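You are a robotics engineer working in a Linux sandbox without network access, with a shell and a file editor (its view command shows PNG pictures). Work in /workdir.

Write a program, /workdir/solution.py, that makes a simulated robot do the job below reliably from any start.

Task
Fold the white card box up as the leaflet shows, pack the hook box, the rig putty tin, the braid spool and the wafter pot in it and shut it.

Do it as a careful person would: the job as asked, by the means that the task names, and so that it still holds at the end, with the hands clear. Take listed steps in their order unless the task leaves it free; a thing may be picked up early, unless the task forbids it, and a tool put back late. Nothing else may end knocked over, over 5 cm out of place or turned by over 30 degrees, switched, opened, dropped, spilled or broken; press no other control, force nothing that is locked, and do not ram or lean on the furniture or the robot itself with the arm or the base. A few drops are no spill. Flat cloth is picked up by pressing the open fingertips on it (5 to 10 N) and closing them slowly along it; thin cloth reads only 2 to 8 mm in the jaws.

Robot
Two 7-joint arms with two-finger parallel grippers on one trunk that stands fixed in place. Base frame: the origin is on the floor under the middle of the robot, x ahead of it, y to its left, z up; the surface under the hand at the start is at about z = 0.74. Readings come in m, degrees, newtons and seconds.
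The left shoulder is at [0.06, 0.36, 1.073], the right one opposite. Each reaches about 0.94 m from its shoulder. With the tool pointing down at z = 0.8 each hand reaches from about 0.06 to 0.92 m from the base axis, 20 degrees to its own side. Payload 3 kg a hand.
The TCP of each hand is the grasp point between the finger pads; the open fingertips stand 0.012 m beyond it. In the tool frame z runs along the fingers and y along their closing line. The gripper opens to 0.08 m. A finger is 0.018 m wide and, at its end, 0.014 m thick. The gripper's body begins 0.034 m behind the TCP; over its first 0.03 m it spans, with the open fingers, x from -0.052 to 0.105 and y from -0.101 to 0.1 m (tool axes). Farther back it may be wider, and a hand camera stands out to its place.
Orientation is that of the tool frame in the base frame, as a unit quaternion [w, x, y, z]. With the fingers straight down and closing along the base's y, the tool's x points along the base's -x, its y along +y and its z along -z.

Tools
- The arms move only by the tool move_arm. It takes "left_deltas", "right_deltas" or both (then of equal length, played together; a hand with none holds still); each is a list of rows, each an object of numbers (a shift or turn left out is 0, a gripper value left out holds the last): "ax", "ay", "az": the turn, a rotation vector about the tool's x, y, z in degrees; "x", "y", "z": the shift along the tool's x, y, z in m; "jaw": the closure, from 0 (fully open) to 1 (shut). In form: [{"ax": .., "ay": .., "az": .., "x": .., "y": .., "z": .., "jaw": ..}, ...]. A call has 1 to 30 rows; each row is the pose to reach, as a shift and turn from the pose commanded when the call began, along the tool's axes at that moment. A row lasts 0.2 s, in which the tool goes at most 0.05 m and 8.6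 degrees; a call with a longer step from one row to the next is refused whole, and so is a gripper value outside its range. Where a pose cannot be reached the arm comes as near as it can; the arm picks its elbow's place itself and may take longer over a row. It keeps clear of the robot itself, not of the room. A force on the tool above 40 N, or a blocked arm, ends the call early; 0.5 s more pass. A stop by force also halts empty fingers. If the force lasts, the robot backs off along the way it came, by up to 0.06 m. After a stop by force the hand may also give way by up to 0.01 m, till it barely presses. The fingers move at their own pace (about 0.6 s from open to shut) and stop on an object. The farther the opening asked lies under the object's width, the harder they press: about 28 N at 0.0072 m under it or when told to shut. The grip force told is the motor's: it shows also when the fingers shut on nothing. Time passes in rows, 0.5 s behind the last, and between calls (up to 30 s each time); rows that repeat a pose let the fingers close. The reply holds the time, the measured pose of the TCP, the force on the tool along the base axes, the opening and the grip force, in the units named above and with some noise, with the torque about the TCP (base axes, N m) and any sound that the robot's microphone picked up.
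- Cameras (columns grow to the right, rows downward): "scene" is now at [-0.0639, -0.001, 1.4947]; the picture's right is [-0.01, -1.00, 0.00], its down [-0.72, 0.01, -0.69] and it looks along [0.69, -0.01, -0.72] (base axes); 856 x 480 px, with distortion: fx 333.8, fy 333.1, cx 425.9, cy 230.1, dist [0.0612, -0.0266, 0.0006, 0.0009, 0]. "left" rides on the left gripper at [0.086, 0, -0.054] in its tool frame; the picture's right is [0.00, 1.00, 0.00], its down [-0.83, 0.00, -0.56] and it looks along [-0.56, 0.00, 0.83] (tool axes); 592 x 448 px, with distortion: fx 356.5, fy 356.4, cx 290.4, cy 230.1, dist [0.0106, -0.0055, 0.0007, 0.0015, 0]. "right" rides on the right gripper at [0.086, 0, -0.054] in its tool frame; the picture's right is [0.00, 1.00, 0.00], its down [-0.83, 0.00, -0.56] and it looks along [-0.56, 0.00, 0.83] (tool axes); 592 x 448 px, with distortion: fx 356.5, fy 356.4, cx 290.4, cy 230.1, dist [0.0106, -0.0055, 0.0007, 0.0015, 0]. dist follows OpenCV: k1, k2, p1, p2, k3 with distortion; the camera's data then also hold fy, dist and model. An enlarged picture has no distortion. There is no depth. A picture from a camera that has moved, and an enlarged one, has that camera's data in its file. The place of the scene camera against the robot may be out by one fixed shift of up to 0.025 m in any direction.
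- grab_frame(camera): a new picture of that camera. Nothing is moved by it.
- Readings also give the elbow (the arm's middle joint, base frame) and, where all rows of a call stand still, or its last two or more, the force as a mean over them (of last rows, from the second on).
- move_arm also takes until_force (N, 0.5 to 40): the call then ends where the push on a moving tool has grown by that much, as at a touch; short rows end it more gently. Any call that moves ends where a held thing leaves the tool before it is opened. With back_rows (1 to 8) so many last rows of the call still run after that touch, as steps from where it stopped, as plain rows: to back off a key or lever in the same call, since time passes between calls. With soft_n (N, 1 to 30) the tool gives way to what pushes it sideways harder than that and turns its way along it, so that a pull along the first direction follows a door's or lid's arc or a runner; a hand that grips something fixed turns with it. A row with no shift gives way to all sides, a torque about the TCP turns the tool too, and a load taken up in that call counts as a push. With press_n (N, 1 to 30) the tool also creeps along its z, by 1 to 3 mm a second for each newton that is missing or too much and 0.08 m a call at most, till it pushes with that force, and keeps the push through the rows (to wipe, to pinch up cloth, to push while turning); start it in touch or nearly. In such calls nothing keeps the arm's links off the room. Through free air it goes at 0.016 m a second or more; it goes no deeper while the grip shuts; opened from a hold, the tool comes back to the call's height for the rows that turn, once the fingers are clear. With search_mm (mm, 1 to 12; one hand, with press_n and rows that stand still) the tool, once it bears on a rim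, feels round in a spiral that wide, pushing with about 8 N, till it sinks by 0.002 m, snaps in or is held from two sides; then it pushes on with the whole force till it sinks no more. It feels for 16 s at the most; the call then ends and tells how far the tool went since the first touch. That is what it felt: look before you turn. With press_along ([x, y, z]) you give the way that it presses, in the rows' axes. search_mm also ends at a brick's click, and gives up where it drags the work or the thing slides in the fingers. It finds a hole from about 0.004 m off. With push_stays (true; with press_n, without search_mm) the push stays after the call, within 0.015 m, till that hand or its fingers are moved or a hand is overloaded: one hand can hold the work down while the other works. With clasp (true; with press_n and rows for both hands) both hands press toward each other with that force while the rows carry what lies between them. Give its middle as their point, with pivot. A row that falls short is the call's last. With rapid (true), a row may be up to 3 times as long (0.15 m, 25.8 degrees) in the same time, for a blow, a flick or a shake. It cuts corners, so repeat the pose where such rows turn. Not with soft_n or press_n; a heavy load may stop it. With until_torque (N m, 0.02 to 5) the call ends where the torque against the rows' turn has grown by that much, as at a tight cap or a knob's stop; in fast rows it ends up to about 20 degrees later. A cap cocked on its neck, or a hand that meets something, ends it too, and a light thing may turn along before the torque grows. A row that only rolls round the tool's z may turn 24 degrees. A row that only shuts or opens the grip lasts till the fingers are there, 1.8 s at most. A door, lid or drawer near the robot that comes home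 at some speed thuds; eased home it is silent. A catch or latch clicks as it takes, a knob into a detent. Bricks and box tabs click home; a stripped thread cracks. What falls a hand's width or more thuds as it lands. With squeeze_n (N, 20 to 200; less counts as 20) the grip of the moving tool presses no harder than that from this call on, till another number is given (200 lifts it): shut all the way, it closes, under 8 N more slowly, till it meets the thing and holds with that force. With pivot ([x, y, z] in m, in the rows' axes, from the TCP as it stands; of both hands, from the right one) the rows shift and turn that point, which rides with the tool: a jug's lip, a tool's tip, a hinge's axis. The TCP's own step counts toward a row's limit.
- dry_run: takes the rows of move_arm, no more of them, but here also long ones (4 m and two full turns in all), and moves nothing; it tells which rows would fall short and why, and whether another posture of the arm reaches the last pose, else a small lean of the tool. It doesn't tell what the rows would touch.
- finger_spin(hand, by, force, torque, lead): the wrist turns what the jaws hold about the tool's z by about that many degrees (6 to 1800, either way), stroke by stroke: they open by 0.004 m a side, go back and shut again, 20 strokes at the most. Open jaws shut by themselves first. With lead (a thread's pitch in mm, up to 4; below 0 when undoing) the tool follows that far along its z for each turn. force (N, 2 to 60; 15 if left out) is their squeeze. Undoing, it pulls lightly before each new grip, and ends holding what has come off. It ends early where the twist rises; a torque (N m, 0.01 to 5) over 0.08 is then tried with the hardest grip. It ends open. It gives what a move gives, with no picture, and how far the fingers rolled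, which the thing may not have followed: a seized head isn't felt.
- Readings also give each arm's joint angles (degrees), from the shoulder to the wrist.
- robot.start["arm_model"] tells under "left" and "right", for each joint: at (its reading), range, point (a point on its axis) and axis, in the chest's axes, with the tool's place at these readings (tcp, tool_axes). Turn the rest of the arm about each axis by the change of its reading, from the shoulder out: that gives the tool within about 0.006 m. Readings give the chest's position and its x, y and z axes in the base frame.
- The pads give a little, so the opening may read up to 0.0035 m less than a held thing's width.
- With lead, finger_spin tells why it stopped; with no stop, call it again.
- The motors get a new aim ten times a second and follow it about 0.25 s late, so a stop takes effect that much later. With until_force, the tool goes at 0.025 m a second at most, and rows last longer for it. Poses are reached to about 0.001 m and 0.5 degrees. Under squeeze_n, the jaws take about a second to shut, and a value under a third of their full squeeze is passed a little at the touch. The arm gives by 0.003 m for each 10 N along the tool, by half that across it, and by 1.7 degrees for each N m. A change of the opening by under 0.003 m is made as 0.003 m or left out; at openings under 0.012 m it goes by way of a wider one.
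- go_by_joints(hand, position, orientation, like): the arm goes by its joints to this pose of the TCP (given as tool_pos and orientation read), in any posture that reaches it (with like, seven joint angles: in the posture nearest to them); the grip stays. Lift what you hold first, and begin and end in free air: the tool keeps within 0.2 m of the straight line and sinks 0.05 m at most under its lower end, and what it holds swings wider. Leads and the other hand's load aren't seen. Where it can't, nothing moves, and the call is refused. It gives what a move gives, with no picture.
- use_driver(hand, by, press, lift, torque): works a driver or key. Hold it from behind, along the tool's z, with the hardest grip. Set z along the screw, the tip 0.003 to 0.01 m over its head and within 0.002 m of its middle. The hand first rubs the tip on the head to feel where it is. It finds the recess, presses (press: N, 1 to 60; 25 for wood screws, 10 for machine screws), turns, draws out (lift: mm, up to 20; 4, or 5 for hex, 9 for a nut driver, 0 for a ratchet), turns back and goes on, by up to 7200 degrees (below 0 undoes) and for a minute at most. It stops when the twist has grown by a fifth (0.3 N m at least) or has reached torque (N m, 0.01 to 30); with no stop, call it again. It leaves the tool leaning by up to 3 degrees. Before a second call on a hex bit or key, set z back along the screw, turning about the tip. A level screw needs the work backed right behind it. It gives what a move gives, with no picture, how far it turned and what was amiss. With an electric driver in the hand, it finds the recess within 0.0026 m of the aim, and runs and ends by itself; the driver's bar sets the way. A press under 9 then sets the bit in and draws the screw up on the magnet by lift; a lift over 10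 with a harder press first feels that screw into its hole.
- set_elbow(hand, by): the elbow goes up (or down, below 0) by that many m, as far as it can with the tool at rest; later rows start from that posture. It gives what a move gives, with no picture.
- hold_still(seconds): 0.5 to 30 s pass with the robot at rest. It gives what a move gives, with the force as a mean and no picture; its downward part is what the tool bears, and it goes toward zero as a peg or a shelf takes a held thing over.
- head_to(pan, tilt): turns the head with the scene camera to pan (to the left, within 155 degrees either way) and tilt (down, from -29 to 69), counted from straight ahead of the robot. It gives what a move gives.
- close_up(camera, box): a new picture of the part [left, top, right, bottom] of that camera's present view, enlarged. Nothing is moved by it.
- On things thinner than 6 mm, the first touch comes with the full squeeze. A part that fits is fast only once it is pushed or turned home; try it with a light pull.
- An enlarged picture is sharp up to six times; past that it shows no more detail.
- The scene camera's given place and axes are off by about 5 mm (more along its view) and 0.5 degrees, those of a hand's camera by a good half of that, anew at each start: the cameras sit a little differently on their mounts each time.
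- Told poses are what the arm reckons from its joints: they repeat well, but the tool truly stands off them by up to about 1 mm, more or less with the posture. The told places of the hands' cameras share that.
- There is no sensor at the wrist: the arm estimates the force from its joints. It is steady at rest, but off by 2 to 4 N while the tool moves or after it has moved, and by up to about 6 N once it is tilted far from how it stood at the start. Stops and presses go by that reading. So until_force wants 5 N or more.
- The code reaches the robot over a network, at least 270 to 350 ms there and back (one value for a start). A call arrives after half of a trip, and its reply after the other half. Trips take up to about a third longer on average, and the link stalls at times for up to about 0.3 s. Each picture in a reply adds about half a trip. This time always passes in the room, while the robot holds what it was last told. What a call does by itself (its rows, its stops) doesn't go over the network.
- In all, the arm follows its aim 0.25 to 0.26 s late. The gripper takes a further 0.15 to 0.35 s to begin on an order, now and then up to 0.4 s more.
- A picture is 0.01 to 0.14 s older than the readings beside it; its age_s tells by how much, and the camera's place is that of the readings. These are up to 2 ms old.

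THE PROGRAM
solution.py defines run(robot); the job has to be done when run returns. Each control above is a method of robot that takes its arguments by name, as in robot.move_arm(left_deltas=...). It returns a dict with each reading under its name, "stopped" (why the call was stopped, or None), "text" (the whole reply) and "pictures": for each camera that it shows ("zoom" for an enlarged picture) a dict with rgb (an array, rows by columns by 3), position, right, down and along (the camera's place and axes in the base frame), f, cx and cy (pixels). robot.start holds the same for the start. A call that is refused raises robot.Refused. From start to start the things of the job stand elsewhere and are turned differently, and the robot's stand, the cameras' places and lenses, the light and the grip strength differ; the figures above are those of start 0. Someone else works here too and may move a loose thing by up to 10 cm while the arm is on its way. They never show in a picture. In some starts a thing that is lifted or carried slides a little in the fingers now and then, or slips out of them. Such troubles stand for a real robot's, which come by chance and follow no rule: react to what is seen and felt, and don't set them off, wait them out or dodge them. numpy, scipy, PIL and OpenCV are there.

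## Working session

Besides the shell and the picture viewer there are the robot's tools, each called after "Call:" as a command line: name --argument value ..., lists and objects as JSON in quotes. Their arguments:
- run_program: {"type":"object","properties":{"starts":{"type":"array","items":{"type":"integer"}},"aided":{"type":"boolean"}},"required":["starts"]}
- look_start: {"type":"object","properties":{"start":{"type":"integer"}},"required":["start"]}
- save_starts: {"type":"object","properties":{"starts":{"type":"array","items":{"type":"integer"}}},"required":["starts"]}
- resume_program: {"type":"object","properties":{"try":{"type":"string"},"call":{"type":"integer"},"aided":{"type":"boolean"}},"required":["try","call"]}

Start 0 reads:
time: 0.0
left_tool_pos: [0.489, 0.2026, 0.984]
left_orientation: [-0.001, 0.001, 1.0, 0.0]
left_wrist_force: [0.0, 0.0, 0.0]
left_ft_torque: [0.0, 0.0, 0.0]
left_opening: 0.08
left_gripper_force: 0.0
left_joint angles: [14.1, -8.5, 6.0, 142.3, 1.3, 46.3, 19.1]
left_elbow: [0.091, 0.343, 1.3977]
right_tool_pos: [0.64, -0.268, 1.0352]
right_orientation: [0.0, 0.0, 1.0, 0.0]
right_wrist_force: [0.0, 0.0, 0.0]
right_ft_torque: [0.0, 0.0, 0.0]
right_opening: 0.08
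right_gripper_force: 0.0
right_joint angles: [5.3, 8.6, 3.8, 113.0, -0.7, 58.4, 9.5]
right_elbow: [0.1879, -0.3431, 1.373]
chest position: [-0.0001, -0.0001, 1.073]
chest axes: [[1.0, 0.0, 0.0], [0.0, 1.0, 0.0], [0.0, 0.0, 1.0]]
head pan, tilt: [-0.6, 46.2]
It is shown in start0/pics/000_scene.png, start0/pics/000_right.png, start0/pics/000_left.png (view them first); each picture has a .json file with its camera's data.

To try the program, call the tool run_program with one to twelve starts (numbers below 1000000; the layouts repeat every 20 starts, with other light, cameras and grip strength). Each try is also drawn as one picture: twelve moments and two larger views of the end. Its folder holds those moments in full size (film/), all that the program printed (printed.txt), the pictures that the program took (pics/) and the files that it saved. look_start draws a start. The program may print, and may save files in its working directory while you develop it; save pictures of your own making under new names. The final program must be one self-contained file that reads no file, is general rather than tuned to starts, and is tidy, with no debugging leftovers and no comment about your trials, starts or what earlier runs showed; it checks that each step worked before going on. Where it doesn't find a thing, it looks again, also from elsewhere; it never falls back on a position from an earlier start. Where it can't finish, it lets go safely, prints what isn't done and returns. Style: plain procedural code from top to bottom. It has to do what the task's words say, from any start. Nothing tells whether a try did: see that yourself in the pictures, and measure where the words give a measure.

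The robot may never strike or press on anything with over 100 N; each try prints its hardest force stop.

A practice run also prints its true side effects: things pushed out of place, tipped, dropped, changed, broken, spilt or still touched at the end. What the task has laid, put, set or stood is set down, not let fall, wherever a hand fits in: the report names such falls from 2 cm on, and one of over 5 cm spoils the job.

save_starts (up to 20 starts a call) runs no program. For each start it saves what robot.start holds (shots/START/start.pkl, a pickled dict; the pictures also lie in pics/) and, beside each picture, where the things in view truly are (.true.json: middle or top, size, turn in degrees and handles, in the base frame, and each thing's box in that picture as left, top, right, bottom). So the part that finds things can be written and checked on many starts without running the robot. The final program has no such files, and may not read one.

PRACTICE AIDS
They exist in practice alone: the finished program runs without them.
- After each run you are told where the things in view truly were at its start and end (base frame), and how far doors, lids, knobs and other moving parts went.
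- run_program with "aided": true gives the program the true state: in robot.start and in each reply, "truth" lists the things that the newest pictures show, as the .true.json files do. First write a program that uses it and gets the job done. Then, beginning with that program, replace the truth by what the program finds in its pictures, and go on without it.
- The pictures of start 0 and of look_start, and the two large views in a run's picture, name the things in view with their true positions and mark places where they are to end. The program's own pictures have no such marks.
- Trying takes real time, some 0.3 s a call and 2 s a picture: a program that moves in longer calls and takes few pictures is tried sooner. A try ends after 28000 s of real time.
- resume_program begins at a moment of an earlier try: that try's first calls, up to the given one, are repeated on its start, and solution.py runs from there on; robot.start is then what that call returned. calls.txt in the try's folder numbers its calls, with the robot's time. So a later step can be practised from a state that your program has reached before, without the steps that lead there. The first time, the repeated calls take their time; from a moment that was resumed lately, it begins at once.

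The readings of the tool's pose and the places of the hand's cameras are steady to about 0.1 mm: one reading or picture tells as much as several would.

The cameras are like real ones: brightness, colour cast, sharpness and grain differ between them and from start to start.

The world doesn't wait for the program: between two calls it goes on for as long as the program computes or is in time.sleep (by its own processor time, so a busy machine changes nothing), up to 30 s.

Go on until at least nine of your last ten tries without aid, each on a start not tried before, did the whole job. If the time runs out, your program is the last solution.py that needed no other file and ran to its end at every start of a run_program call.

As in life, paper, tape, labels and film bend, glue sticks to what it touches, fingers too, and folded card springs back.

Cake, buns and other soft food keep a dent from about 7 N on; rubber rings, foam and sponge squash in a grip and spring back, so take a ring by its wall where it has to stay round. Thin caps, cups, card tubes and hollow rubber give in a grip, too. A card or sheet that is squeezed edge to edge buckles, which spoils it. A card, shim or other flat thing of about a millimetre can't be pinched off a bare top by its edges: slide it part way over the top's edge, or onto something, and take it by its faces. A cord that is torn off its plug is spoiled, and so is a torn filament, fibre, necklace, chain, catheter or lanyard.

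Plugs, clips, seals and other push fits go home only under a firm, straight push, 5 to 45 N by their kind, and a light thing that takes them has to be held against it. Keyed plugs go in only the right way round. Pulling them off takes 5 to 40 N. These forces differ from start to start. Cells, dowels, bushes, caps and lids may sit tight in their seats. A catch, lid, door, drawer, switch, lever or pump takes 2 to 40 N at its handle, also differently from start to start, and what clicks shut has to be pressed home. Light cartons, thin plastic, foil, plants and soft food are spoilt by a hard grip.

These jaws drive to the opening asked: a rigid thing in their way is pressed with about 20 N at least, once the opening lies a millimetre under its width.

```bash
cd /workdir; ls -laR . | head -50; cat start0/pics/*.json
```

```text
.:
total 16
drwxr-xr-x  4 agent agent 4096 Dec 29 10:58 .
drwxr-xr-x 22 root  root  4096 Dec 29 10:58 ..
drwxr-xr-x  2 agent agent 4096 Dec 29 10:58 pics
drwxr-xr-x  3 agent agent 4096 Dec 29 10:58 start0

./pics:
total 8
drwxr-xr-x 2 agent agent 4096 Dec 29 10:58 .
drwxr-xr-x 4 agent agent 4096 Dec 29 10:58 ..

./start0:
total 12
drwxr-xr-x 3 agent agent 4096 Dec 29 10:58 .
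drwxr-xr-x 4 agent agent 4096 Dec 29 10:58 ..
drwxr-xr-x 2 agent agent 4096 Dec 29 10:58 pics

./start0/pics:
total 1216
drwxr-xr-x 2 agent agent   4096 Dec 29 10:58 .
drwxr-xr-x 3 agent agent   4096 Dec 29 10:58 ..
-rw-r--r-- 1 agent agent    269 Jan  1  1970 000_left.json
-rw-r--r-- 1 agent agent 300436 Jan  1  1970 000_left.png
-rw-r--r-- 1 agent agent    275 Jan  1  1970 000_right.json
-rw-r--r-- 1 agent agent 296943 Jan  1  1970 000_right.png
-rw-r--r-- 1 agent agent    275 Jan  1  1970 000_scene.json
-rw-r--r-- 1 agent agent 620035 Jan  1  1970 000_scene.png
{"position": [0.4016, 0.2032, 1.0389], "right": [0.0006, 1.0, 0.0019], "down": [0.8285, -0.0016, 0.56], "along": [0.56, 0.0012, -0.8285], "f": 356.5, "cx": 290.4, "cy": 230.1, "fy": 356.4, "dist": [0.0106, -0.0055, 0.0007, 0.0015, 0], "model": "radial", "age_s": 0.019}{"position": [0.5536, -0.2688, 1.0897], "right": [-0.0008, 1.0, 0.0017], "down": [0.8275, -0.0002, 0.5614], "along": [0.5614, 0.0019, -0.8275], "f": 356.5, "cx": 290.4, "cy": 230.1, "fy": 356.4, "dist": [0.0106, -0.0055, 0.0007, 0.0015, 0], "model": "radial", "age_s": 0.023}{"position": [-0.0639, -0.001, 1.4947], "right": [-0.0098, -1.0, 0.0], "down": [-0.7218, 0.0071, -0.6921], "along": [0.6921, -0.0068, -0.7218], "f": 333.8, "cx": 425.9, "cy": 230.1, "fy": 333.1, "dist": [0.0612, -0.0266, 0.0006, 0.0009, 0], "model": "radial", "age_s": 0.021}
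```

View /workdir/start0/pics/000_scene.png

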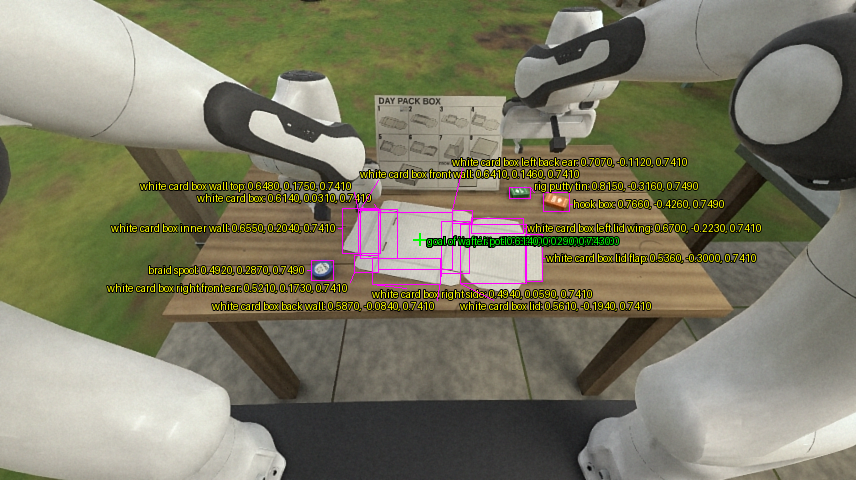

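View /workdir/start0/pics/000_right.png

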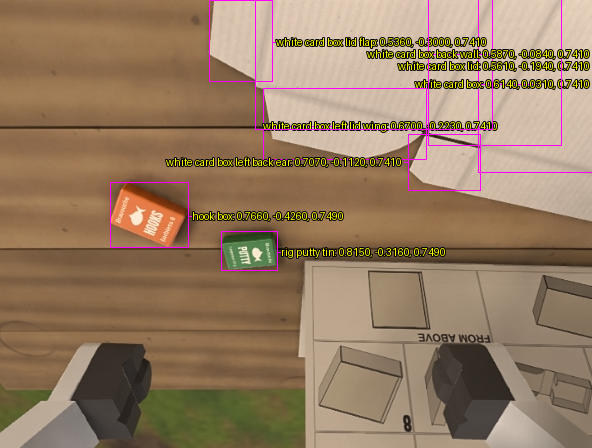

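View /workdir/start0/pics/000_left.png

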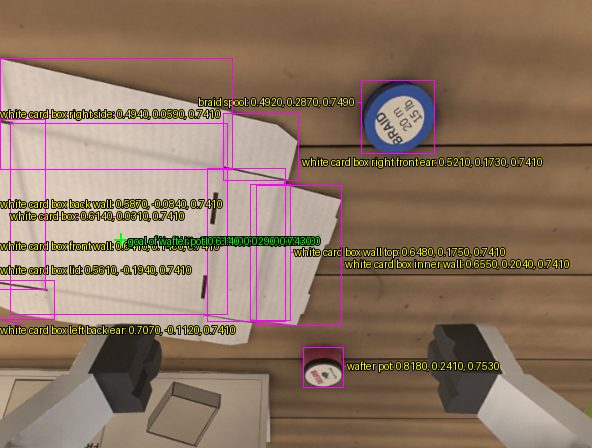

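Call:
save_starts --starts '[0,1,2,3,4,5,6,7,8,9,10,11,12,13,14,15,16,17,18,19]'

```text
shots/0: start.pkl, pics/000_scene.true.json, pics/000_right.true.json, pics/000_left.true.json
shots/1: start.pkl, pics/000_scene.true.json, pics/000_right.true.json, pics/000_left.true.json
shots/2: start.pkl, pics/000_scene.true.json, pics/000_right.true.json, pics/000_left.true.json
shots/3: start.pkl, pics/000_scene.true.json, pics/000_right.true.json, pics/000_left.true.json
shots/4: start.pkl, pics/000_scene.true.json, pics/000_right.true.json, pics/000_left.true.json
shots/5: start.pkl, pics/000_scene.true.json, pics/000_right.true.json, pics/000_left.true.json
shots/6: start.pkl, pics/000_scene.true.json, pics/000_right.true.json, pics/000_left.true.json
shots/7: start.pkl, pics/000_scene.true.json, pics/000_right.true.json, pics/000_left.true.json
shots/8: start.pkl, pics/000_scene.true.json, pics/000_right.true.json, pics/000_left.true.json
shots/9: start.pkl, pics/000_scene.true.json, pics/000_right.true.json, pics/000_left.true.json
shots/10: start.pkl, pics/000_scene.true.json, pics/000_right.true.json, pics/000_left.true.json
shots/11: start.pkl, pics/000_scene.true.json, pics/000_right.true.json, pics/000_left.true.json
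shots/12: start.pkl, pics/000_scene.true.json, pics/000_right.true.json, pics/000_left.true.json
shots/13: start.pkl, pics/000_scene.true.json, pics/000_right.true.json, pics/000_left.true.json
shots/14: start.pkl, pics/000_scene.true.json, pics/000_right.true.json, pics/000_left.true.json
shots/15: start.pkl, pics/000_scene.true.json, pics/000_right.true.json, pics/000_left.true.json
shots/16: start.pkl, pics/000_scene.true.json, pics/000_right.true.json, pics/000_left.true.json
shots/17: start.pkl, pics/000_scene.true.json, pics/000_right.true.json, pics/000_left.true.json
shots/18: start.pkl, pics/000_scene.true.json, pics/000_right.true.json, pics/000_left.true.json
shots/19: start.pkl, pics/000_scene.true.json, pics/000_right.true.json, pics/000_left.true.json
```

```bash
cd /workdir; cat > solution.py <<'E'
import numpy as np
from PIL import Image
def run(robot):
    print({k:(v if k not in('pictures',) else list(v)) for k,v in robot.start.items()})
    r=robot.close_up(camera="scene", box=[365,85,515,200])
    print(r)
    r=robot.close_up(camera="scene", box=[370,95,445,145])
    r=robot.close_up(camera="scene", box=[435,95,510,145])
    r=robot.close_up(camera="scene", box=[370,130,445,195])
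    r=robot.close_up(camera="scene", box=[435,130,510,195])
    r=robot.close_up(camera="scene", box=[330,180,560,310])
E
nproc; free -g; python3 -c "import cv2,scipy,numpy;print(cv2.__version__,scipy.__version__,numpy.__version__)"; pip list 2>/dev/null
```

```text
2
               total        used        free      shared  buff/cache   available
Mem:               3           0           3           0           0           3
Swap:              0           0           0
4.12.0 1.16.1 2.3.5
```

Call:
run_program --starts '[0]' --aided true

```text
start 0: the program ran to its end; ended at 3 s after 6 calls; force stops 0; side effects: none; picture: runs/002_start0/film.png
truly, at the start (base frame, m): white card box middle [0.614, 0.031, 0.741], turned 167.0 degrees; hook box middle [0.766, -0.426, 0.749], turned 150.0 degrees; white card box inside top [0.614, 0.029, 0.743], turned 167.0 degrees; rig putty tin middle [0.815, -0.316, 0.749], turned 7.0 degrees; braid spool middle [0.492, 0.287, 0.749], turned -140.0 degrees; wafter pot middle [0.818, 0.241, 0.753], turned 23.0 degrees; white card box right front ear middle [0.521, 0.173, 0.741], turned to -0.0 degrees (shut 90.0, open 0.0); white card box right side middle [0.494, 0.059, 0.741], turned to 0.0 degrees (shut 90.0, open 0.0); white card box wall top middle [0.648, 0.175, 0.741], turned to -0.0 degrees (shut 90.0, open 0.0); white card box front wall middle [0.641, 0.146, 0.741], turned to -0.0 degrees (shut 90.0, open 0.0); white card box inner wall middle [0.655, 0.204, 0.741], turned to -0.0 degrees (shut 90.0, open 0.0); white card box left lid wing middle [0.67, -0.223, 0.741], turned to 0.0 degrees (shut 90.0, open 0.0); white card box lid middle [0.561, -0.194, 0.741], turned to 0.0 degrees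 (shut 90.0, open 0.0); white card box lid flap middle [0.536, -0.3, 0.741], turned to 0.0 degrees (shut 90.0, open 0.0); white card box left back ear middle [0.707, -0.112, 0.741], turned to 0.0 degrees (shut 90.0, open 0.0); white card box back wall middle [0.587, -0.084, 0.741], turned to -0.0 degrees (shut 90.0, open 0.0)
truly, at the end (base frame, m): white card box middle [0.614, 0.031, 0.741], turned 167.0 degrees; hook box middle [0.766, -0.426, 0.749], turned 150.0 degrees; white card box inside top [0.614, 0.029, 0.743], turned 167.0 degrees; rig putty tin middle [0.815, -0.316, 0.749], turned 7.0 degrees; braid spool middle [0.492, 0.287, 0.749], turned -140.0 degrees; wafter pot middle [0.818, 0.241, 0.753], turned 23.0 degrees; white card box right front ear middle [0.521, 0.173, 0.741], turned to -0.0 degrees (shut 90.0, open 0.0); white card box right side middle [0.494, 0.059, 0.741], turned to 0.0 degrees (shut 90.0, open 0.0); white card box wall top middle [0.648, 0.175, 0.741], turned to -0.0 degrees (shut 90.0, open 0.0); white card box front wall middle [0.641, 0.146, 0.741], turned to -0.0 degrees (shut 90.0, open 0.0); white card box inner wall middle [0.655, 0.204, 0.741], turned to -0.0 degrees (shut 90.0, open 0.0); white card box left lid wing middle [0.67, -0.223, 0.741], turned to 0.0 degrees (shut 90.0, open 0.0); white card box lid middle [0.561, -0.194, 0.741], turned to 0.0 degrees (shut 90.0, open 0.0); white card box lid flap middle [0.536, -0.3, 0.741], turned to 0.0 degrees (shut 90.0, open 0.0); white card box left back ear middle [0.707, -0.112, 0.741], turned to 0.0 degrees (shut 90.0, open 0.0); white card box back wall middle [0.587, -0.084, 0.741], turned to -0.0 degrees (shut 90.0, open 0.0)
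truly, parts that move: white card box right front ear turns from 90 (shut) to 0 (open) degrees: -0 at the start, -0 to -0 on the way, -0 at the end; white card box right side turns from 90 (shut) to 0 (open) degrees: 0 at the start, 0 to 0 on the way, 0 at the end; white card box wall top turns from 90 (shut) to 0 (open) degrees: -0 at the start, -0 to -0 on the way, -0 at the end; white card box front wall turns from 90 (shut) to 0 (open) degrees: -0 at the start, -0 to -0 on the way, -0 at the end; white card box inner wall turns from 90 (shut) to 0 (open) degrees: -0 at the start, -0 to -0 on the way, -0 at the end; white card box left lid wing turns from 90 (shut) to 0 (open) degrees: 0 at the start, 0 to 0 on the way, 0 at the end; white card box lid turns from 90 (shut) to 0 (open) degrees: 0 at the start, 0 to 0 on the way, 0 at the end; white card box lid flap turns from 90 (shut) to 0 (open) degrees: 0 at the start, 0 to 0 on the way, 0 at the end
.741]], 'moves': 'turns', 'axis': [0.97, -0.23, 0.0], 'pivot': [0.649, 0.178, 0.741], 'now': -0.0, 'shut_open': [90.0, 0.0]}, {'name': 'white card box left lid wing', 'centre': [0.67, -0.223, 0.741], 'handles': [[0.683, -0.239, 0.741]], 'moves': 'turns', 'axis': [-0.23, -0.97, 0.0], 'pivot': [0.651, -0.215, 0.741], 'now': 0.0, 'shut_open': [90.0, 0.0]}, {'name': 'white card box lid', 'centre': [0.561, -0.194, 0.741], 'moves': 'turns', 'axis': [-0.97, 0.23, 0.0], 'pivot': [0.581, -0.11, 0.741], 'now': 0.0, 'shut_open': [90.0, 0.0]}, {'name': 'white card box lid flap', 'centre': [0.536, -0.3, 0.741], 'handles': [[0.533, -0.314, 0.741]], 'moves': 'turns', 'axis': [-0.97, 0.23, 0.0], 'pivot': [0.541, -0.278, 0.741], 'now': 0.0, 'shut_open': [90.0, 0.0]}, {'name': 'white card box left back ear', 'centre': [0.707, -0.112, 0.741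], 'handles': [[0.691, -0.131, 0.741]], 'moves': 'turns', 'axis': [-0.97, 0.23, 0.0], 'pivot': [0.714, -0.083, 0.741], 'now': 0.0, 'shut_open': [90.0, 0.0]}, {'name': 'white card box back wall', 'centre': [0.587, -0.084, 0.741], 'moves': 'turns', 'axis': [-0.97, 0.23, 0.0], 'pivot': [0.593, -0.058, 0.741], 'now': -0.0, 'shut_open': [90.0, 0.0]}], 'pictures': {'zoom': {'position': array([-6.3900e-02, -1.0000e-03,  1.4947e+00]), 'right': array([-0.0098, -1.    ,  0.    ]), 'down': array([-0.7218,  0.0071, -0.6921]), 'along': array([ 0.6921, -0.0068, -0.7218]), 'f': 1403.6, 'cx': 369.3, 'cy': 605.3, 'age_s': 0.043, 'rgb': array([[[121, 119,  70],
        [109, 110,  62],
        [107, 109,  60],
        ...,
        [ 32,  31,  28],
        [ 29,  26,  23],
        [ 32,  28,  24]],

       [[105, 104,  58],
        [108, 107,  62],
        [107, 107,  60],
        ...,
        [ 33,  32,  29],
        [ 37,  33,  29],
        [ 39,  33,  30]],

       [[107, 106,  62],
        [108, 106,  63],
        [107, 106,  61],
        ...,
        [ 36,  35,  31],
        [ 35,  32,  28],
        [ 35,  33,  29]],

       ...,

       [[105,  99,  81],
        [105,  97,  80],
        [106,  97,  81],
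        ...,
        [ 90,  74,  55],
        [ 91,  76,  56],
        [ 93,  74,  57]],

       [[ 93,  80,  58],
        [ 90,  78,  57],
        [ 83,  72,  51],
        ...,
        [ 95,  79,  59],
        [ 95,  78,  58],
        [ 94,  75,  57]],

       [[100,  83,  63],
        [100,  86,  64],
        [ 97,  86,  62],
        ...,
        [ 98,  79,  60],
        [ 97,  79,  62],
        [ 94,  78,  58]]], shape=(479, 856, 3), dtype=uint8)}}}
```

```bash
cd /workdir; ls -R runs | head -60; cat runs/002_start0/calls.txt; head -c 9000 runs/002_start0/printed.txt; echo; cat shots/0/pics/000_scene.true.json
```

```text
runs:
002_start0

runs/002_start0:
calls.txt
film
film.png
pics
printed.txt
solution.py

runs/002_start0/film:
00_0s.png
01_0s.png
02_0s.png
03_0s.png
04_0s.png
05_0s.png
06_3s.png
07_3s.png
08_3s.png
09_3s.png
10_3s.png
11_3s.png

runs/002_start0/pics:
000_left.json
000_left.png
000_right.json
000_right.png
000_scene.json
000_scene.png
001_zoom.json
001_zoom.png
002_zoom.json
002_zoom.png
003_zoom.json
003_zoom.png
004_zoom.json
004_zoom.png
005_zoom.json
005_zoom.png
006_zoom.json
006_zoom.png
1 0.2 s close_up
2 0.7 s close_up
3 1.1 s close_up
4 1.6 s close_up
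5 2.1 s close_up
6 2.6 s close_up
{'stopped': None, 'text': 'time: 0.0\nleft_tool_pos: [0.489, 0.2026, 0.984]\nleft_orientation: [-0.001, 0.001, 1.0, 0.0]\nleft_wrist_force: [0.0, 0.0, 0.0]\nleft_ft_torque: [0.0, 0.0, 0.0]\nleft_opening: 0.08\nleft_gripper_force: 0.0\nleft_joint angles: [14.1, -8.5, 6.0, 142.3, 1.3, 46.3, 19.1]\nleft_elbow: [0.091, 0.343, 1.3977]\nright_tool_pos: [0.64, -0.268, 1.0352]\nright_orientation: [0.0, 0.0, 1.0, 0.0]\nright_wrist_force: [0.0, 0.0, 0.0]\nright_ft_torque: [0.0, 0.0, 0.0]\nright_opening: 0.08\nright_gripper_force: 0.0\nright_joint angles: [5.3, 8.6, 3.8, 113.0, -0.7, 58.4, 9.5]\nright_elbow: [0.1879, -0.3431, 1.373]\nchest position: [-0.0001, -0.0001, 1.073]\nchest axes: [[1.0, 0.0, 0.0], [0.0, 1.0, 0.0], [0.0, 0.0, 1.0]]\nhead pan, tilt: [-0.6, 46.2]', 'time': 0.0, 'left_tool_pos': [0.489, 0.2026, 0.984], 'left_orientation': [-0.001, 0.001, 1.0, 0.0], 'left_wrist_force': [0.0, 0.0, 0.0], 'left_ft_torque': [0.0, 0.0, 0.0], 'left_opening': 0.08, 'left_gripper_force': 0.0, 'left_joint angles': [14.1, -8.5, 6.0, 142.3, 1.3, 46.3, 19.1], 'left_elbow': [0.091, 0.343, 1.3977], 'right_tool_pos': [0.64, -0.268, 1.0352], 'right_orientation': [0.0, 0.0, 1.0, 0.0], 'right_wrist_force': [0.0, 0.0, 0.0], 'right_ft_torque': [0.0, 0.0, 0.0], 'right_opening': 0.08, 'right_gripper_force': 0.0, 'right_joint angles': [5.3, 8.6, 3.8, 113.0, -0.7, 58.4, 9.5], 'right_elbow': [0.1879, -0.3431, 1.373], 'chest position': [-0.0001, -0.0001, 1.073], 'chest axes': [[1.0, 0.0, 0.0], [0.0, 1.0, 0.0], [0.0, 0.0, 1.0]], 'head pan, tilt': [-0.6, 46.2], 'truth': [{'name': 'white card box', 'centre': [0.614, 0.031, 0.741], 'size': [0.193, 0.183, 0.003], 'yaw': 167.0, 'tilt': 0, 'foot_top_z': [0.74, 0.743]}, {'name': 'hook box', 'centre': [0.766, -0.426, 0.749], 'size':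 [0.05, 0.07, 0.018], 'yaw': 150.0, 'tilt': 0, 'foot_top_z': [0.74, 0.758]}, {'name': 'white card box inside', 'top': [0.614, 0.029, 0.743], 'size': [0.166, 0.146], 'yaw': 167.0}, {'name': 'rig putty tin', 'centre': [0.815, -0.316, 0.749], 'size': [0.04, 0.06, 0.018], 'yaw': 7.0, 'tilt': 0, 'foot_top_z': [0.74, 0.758]}, {'name': 'braid spool', 'centre': [0.492, 0.287, 0.749], 'size': [0.054, 0.054, 0.018], 'yaw': -140.0, 'tilt': 0, 'foot_top_z': [0.74, 0.758]}, {'name': 'wafter pot', 'centre': [0.818, 0.241, 0.753], 'size': [0.052, 0.052, 0.026], 'yaw': 23.0, 'tilt': 0, 'foot_top_z': [0.74, 0.766]}, {'name': 'white card box right front ear', 'centre': [0.521, 0.173, 0.741], 'handles': [[0.531, 0.195, 0.741]], 'moves': 'turns', 'axis': [0.97, -0.23, 0.0], 'pivot': [0.514, 0.145, 0.741], 'now': -0.0, 'shut_open': [90.0, 0.0]}, {'name': 'white card box right side', 'centre': [0.494, 0.059, 0.741], 'moves': 'turns', 'axis': [0.23, 0.97, 0.0], 'pivot': [0.52, 0.053, 0.741], 'now': 0.0, 'shut_open': [90.0, 0.0]}, {'name': 'white card box wall top', 'centre': [0.648, 0.175, 0.741], 'moves': 'turns', 'axis': [0.97, -0.23, 0.0], 'pivot': [0.647, 0.172, 0.741], 'now': -0.0, 'shut_open': [90.0, 0.0]}, {'name': 'white card box front wall', 'centre': [0.641, 0.146, 0.741], 'moves': 'turns', 'axis': [0.97, -0.23, 0.0], 'pivot': [0.635, 0.12, 0.741], 'now': -0.0, 'shut_open': [90.0, 0.0]}, {'name': 'white card box inner wall', 'centre': [0.655, 0.204, 0.741], 'handles': [[0.659, 0.221, 0.741]], 'moves': 'turns', 'axis': [0.97, -0.23, 0.0], 'pivot': [0.649, 0.178, 0.741], 'now': -0.0, 'shut_open': [90.0, 0.0]}, {'name': 'white card box left lid wing', 'centre': [0.67, -0.223, 0.741], 'handles': [[0.683, -0.239, 0.741]], 'moves': 'turns', 'axis': [-0.23, -0.97, 0.0], 'pivot': [0.651, -0.215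, 0.741], 'now': 0.0, 'shut_open': [90.0, 0.0]}, {'name': 'white card box lid', 'centre': [0.561, -0.194, 0.741], 'moves': 'turns', 'axis': [-0.97, 0.23, 0.0], 'pivot': [0.581, -0.11, 0.741], 'now': 0.0, 'shut_open': [90.0, 0.0]}, {'name': 'white card box lid flap', 'centre': [0.536, -0.3, 0.741], 'handles': [[0.533, -0.314, 0.741]], 'moves': 'turns', 'axis': [-0.97, 0.23, 0.0], 'pivot': [0.541, -0.278, 0.741], 'now': 0.0, 'shut_open': [90.0, 0.0]}, {'name': 'white card box left back ear', 'centre': [0.707, -0.112, 0.741], 'handles': [[0.691, -0.131, 0.741]], 'moves': 'turns', 'axis': [-0.97, 0.23, 0.0], 'pivot': [0.714, -0.083, 0.741], 'now': 0.0, 'shut_open': [90.0, 0.0]}, {'name': 'white card box back wall', 'centre': [0.587, -0.084, 0.741], 'moves': 'turns', 'axis': [-0.97, 0.23, 0.0], 'pivot': [0.593, -0.058, 0.741], 'now': -0.0, 'shut_open': [90.0, 0.0]}], 'pictures': ['scene', 'right', 'left'], 'arm_model': {'left': {'at': [14.11, -8.51, 6.04, 142.3, 1.29, 46.28, 19.11], 'range': [[-164.0, 164.0], [-99.0, 99.0], [-164.0, 164.0], [6.0, 174.0], [-164.0, 164.0], [-33.0, 179.0], [-209.0, 119.0]], 'point': [[0.06, 0.36, 0.0], [0.06, 0.36, 0.0], [0.0147, 0.3714, 0.3125], [0.0912, 0.3432, 0.3247], [0.4062, 0.2315, 0.1182], [0.4062, 0.2315, 0.1182], [0.489, 0.2026, 0.011]], 'axis': [[0.0, 0.0, -1.0], [0.2438, 0.9698, 0.0], [0.1435, -0.0361, -0.989], [0.3433, 0.9391, 0.0156], [-0.6812, 0.2375, 0.6925], [0.3287, 0.9444, -0.0007], [0.0021, 0.0, 1.0]], 'slides': [False, False, False, False, False, False, False], 'tcp': [0.4888, 0.2026, -0.089], 'tool_axes': [[-1.0, 0.0013, 0.0021], [0.0013, 1.0, 0.0], [-0.0021, 0.0, -1.0]]}, 'right': {'at': [5.33, 8.64, 3.83, 112.95, -0.67, 58.45, 9.46], 'range': [[-164.0, 164.0], [-99.0, 99.0], [-164.0, 164.0], [6.0, 174.0], [-164.0, 164.0],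 [-33.0, 179.0], [-209.0, 119.0]], 'point': [[0.06, -0.36, 0.0], [0.06, -0.36, 0.0], [0.1073, -0.3556, 0.3124], [0.1878, -0.3425, 0.3001], [0.5532, -0.2826, 0.1693], [0.5532, -0.2826, 0.1693], [0.64, -0.2681, 0.0623]], 'axis': [[0.0, 0.0, 1.0], [-0.0929, 0.9957, 0.0], [0.1495, 0.014, 0.9887], [-0.1585, 0.9873, 0.01], [0.8404, 0.1402, -0.5235], [-0.1645, 0.9864, 0.0001], [-0.0003, 0.0, -1.0]], 'slides': [False, False, False, False, False, False, False], 'tcp': [0.64, -0.2681, -0.0377], 'tool_axes': [[-1.0, -0.0001, 0.0003], [-0.0001, 1.0, 0.0], [-0.0003, 0.0, -1.0]]}}}
{'stopped': None, 'text': '4.20 times; it has an f, cx and cy of its own', '4.20 times; it has an f, cx and cy of its own': '', 'truth': [{'name': 'white card box', 'centre': [0.614, 0.031, 0.741], 'size': [0.193, 0.183, 0.003], 'yaw': 167.0, 'tilt': 0, 'foot_top_z': [0.74, 0.743]}, {'name': 'hook box', 'centre': [0.766, -0.426, 0.749], 'size': [0.05, 0.07, 0.018], 'yaw': 150.0, 'tilt': 0, 'foot_top_z': [0.74, 0.758]}, {'name': 'white card box inside', 'top': [0.614, 0.029, 0.743], 'size': [0.166, 0.146], 'yaw': 167.0}, {'name': 'rig putty tin', 'centre': [0.815, -0.316, 0.749], 'size': [0.04, 0.06, 0.018], 'yaw': 7.0, 'tilt': 0, 'foot_top_z': [0.74, 0.758]}, {'name': 'braid spool', 'centre': [0.492, 0.287, 0.749], 'size': [0.054, 0.054, 0.018], 'yaw': -140.0, 'tilt': 0, 'foot_top_z': [0.74, 0.758]}, {'name': 'wafter pot', 'centre': [0.818, 0.241, 0.753], 'size': [0.052, 0.052, 0.026], 'yaw': 23.0, 'tilt': 0, 'foot_top_z': [0.74, 0.766]}, {'name': 'white card box right front ear', 'centre': [0.521, 0.173, 0.741], 'handles': [[0.531, 0.195, 0.741]], 'moves': 'turns', 'axis': [0.97, -0.23, 0.0], 'pivot': [0.514, 0.145, 0.741], 'now': -0.0, 'shut_open': [90.0, 0.0]}, {'name': 'white card box right side', 'centre':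 [0.494, 0.059, 0.741], 'moves': 'turns', 'axis': [0.23, 0.97, 0.0], 'pivot': [0.52, 0.053, 0.741], 'now': 0.0, 'shut_open': [90.0, 0.0]}, {'name': 'white card box wall top', 'centre': [0.648, 0.175, 0.741], 'moves': 'turns', 'axis': [0.97, -0.23, 0.0], 'pivot': [0.647, 0.172, 0.741], 'now': -0.0, 'shut_open': [90.0, 0.0]}, {'name': 'white card box front wall', 'centre': [0.641, 0.146, 0.741], 'moves': 'turns', 'axis': [0.97, -0.23, 0.0], 'pivot': [0.635, 0.12, 0.741], 'now': -0.0, 'shut_open': [90.0, 0.0]}, {'name': 'white card box inner wall', 'centre': [0.655, 0.204, 0.741], 'handles': [[0.659, 0.221, 0.741]], 'moves': 'turns', 'axis': [0.97, -0.23, 0.0], 'pivot': [0.649, 0.178, 0.741], 'now': -0.0, 'shut_open': [90.0, 0.0]}, {'name': 'white card box left lid wing', 'centre': [0.67, -0.223, 0.741], 'handles': [[0.683, -0.239, 0.741]], 'moves': 'turns', 'axis': [-0.23, -0.97, 0.0], 'pivot': [0.651, -0.215, 0.741], 'now': 0.0, 'shut_open': [90.0, 0.0]}, {'name': 'white card box lid', 'centre': [0.561, -0.194, 0.741], 'moves': 'turns', 'axis': [-0.97, 0.23, 0.0], 'pivot': [0.581, -0.11, 0.741], 'now': 0.0, 'shut_open': [90.0, 0.0]}, {'name': 'white card box lid flap', 'centre': [0.536, -0.3, 0.741], 'handles': [[0.533, -0.314, 0.741]], 'moves': 'turns', 'axis': [-0.97, 0.23, 0.0], 'pivot': [0.541, -0.278, 0.741], 'now': 0.0, 'shut_open': [90.0, 0.0]}, {'name': 'white card box left back ear', 'centre': [0.707, -0.112, 0.741], 'handles': [[0.691, -0.131, 0.741]], 'moves': 'turns', 'axis': [-0.97, 0.23, 0.0], 'pivot': [0.714, -0.083, 0.741], 'now': 0.0, 'shut_open': [90.0, 0.0]}, {'name': 'white card box back wall', 'centre': [0.587, -0.084, 0.741], 'moves': 'turns', 'axis': [-0.97, 0.23, 0.0], 'pivot': [0.593, -0.058, 0.741], 'now': -0.0, 'shut_open': [90.0, 0.0]}], 'pictures':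 {'zoom': {'po
{"time_s": 0.0, "things": [{"name": "white card box", "centre": [0.614, 0.031, 0.741], "size": [0.193, 0.183, 0.003], "yaw": 167.0, "tilt": 0, "foot_top_z": [0.74, 0.743], "box": [378, 212, 452, 269]}, {"name": "hook box", "centre": [0.766, -0.426, 0.749], "size": [0.05, 0.07, 0.018], "yaw": 150.0, "tilt": 0, "foot_top_z": [0.74, 0.758], "box": [543, 192, 569, 211]}, {"name": "white card box inside", "top": [0.614, 0.029, 0.743], "size": [0.166, 0.146], "yaw": 167.0}, {"name": "rig putty tin", "centre": [0.815, -0.316, 0.749], "size": [0.04, 0.06, 0.018], "yaw": 7.0, "tilt": 0, "foot_top_z": [0.74, 0.758], "box": [509, 187, 530, 198]}, {"name": "braid spool", "centre": [0.492, 0.287, 0.749], "size": [0.054, 0.054, 0.018], "yaw": -140.0, "tilt": 0, "foot_top_z": [0.74, 0.758], "box": [311, 260, 333, 280]}, {"name": "wafter pot", "centre": [0.818, 0.241, 0.753], "size": [0.052, 0.052, 0.026], "yaw": 23.0, "tilt": 0, "foot_top_z": [0.74, 0.766]}, {"name": "white card box right front ear", "centre": [0.521, 0.173, 0.741], "handles": [[0.531, 0.195, 0.741]], "moves": "turns", "axis": [0.97, -0.23, 0.0], "pivot": [0.514, 0.145, 0.741], "now": -0.0, "shut_open": [90.0, 0.0], "box": [354, 255, 378, 272]}, {"name": "white card box right side", "centre": [0.494, 0.059, 0.741], "moves": "turns", "axis": [0.23, 0.97, 0.0], "pivot": [0.52, 0.053, 0.741], "now": 0.0, "shut_open": [90.0, 0.0], "box": [372, 258, 440, 284]}, {"name": "white card box wall top", "centre": [0.648, 0.175, 0.741], "moves": "turns", "axis": [0.97, -0.23, 0.0], "pivot": [0.647, 0.172, 0.741], "now": -0.0, "shut_open": [90.0, 0.0], "box": [358, 210, 380, 253]}, {"name": "white card box front wall", "centre": [0.641, 0.146, 0.741], "moves": "turns", "axis": [0.97, -0.23, 0.0], "pivot": [0.635, 0.12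, 0.741], "now": -0.0, "shut_open": [90.0, 0.0], "box": [360, 209, 397, 258]}, {"name": "white card box inner wall", "centre": [0.655, 0.204, 0.741], "handles": [[0.659, 0.221, 0.741]], "moves": "turns", "axis": [0.97, -0.23, 0.0], "pivot": [0.649, 0.178, 0.741], "now": -0.0, "shut_open": [90.0, 0.0], "box": [342, 208, 378, 253]}, {"name": "white card box left lid wing", "centre": [0.67, -0.223, 0.741], "handles": [[0.683, -0.239, 0.741]], "moves": "turns", "axis": [-0.23, -0.97, 0.0], "pivot": [0.651, -0.215, 0.741], "now": 0.0, "shut_open": [90.0, 0.0], "box": [471, 218, 523, 233]}, {"name": "white card box lid", "centre": [0.561, -0.194, 0.741], "moves": "turns", "axis": [-0.97, 0.23, 0.0], "pivot": [0.581, -0.11, 0.741], "now": 0.0, "shut_open": [90.0, 0.0], "box": [460, 224, 526, 283]}, {"name": "white card box lid flap", "centre": [0.536, -0.3, 0.741], "handles": [[0.533, -0.314, 0.741]], "moves": "turns", "axis": [-0.97, 0.23, 0.0], "pivot": [0.541, -0.278, 0.741], "now": 0.0, "shut_open": [90.0, 0.0], "box": [525, 234, 542, 281]}, {"name": "white card box left back ear", "centre": [0.707, -0.112, 0.741], "handles": [[0.691, -0.131, 0.741]], "moves": "turns", "axis": [-0.97, 0.23, 0.0], "pivot": [0.714, -0.083, 0.741], "now": 0.0, "shut_open": [90.0, 0.0], "box": [452, 210, 472, 223]}, {"name": "white card box back wall", "centre": [0.587, -0.084, 0.741], "moves": "turns", "axis": [-0.97, 0.23, 0.0], "pivot": [0.593, -0.058, 0.741], "now": -0.0, "shut_open": [90.0, 0.0], "box": [441, 221, 469, 273]}]}
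```

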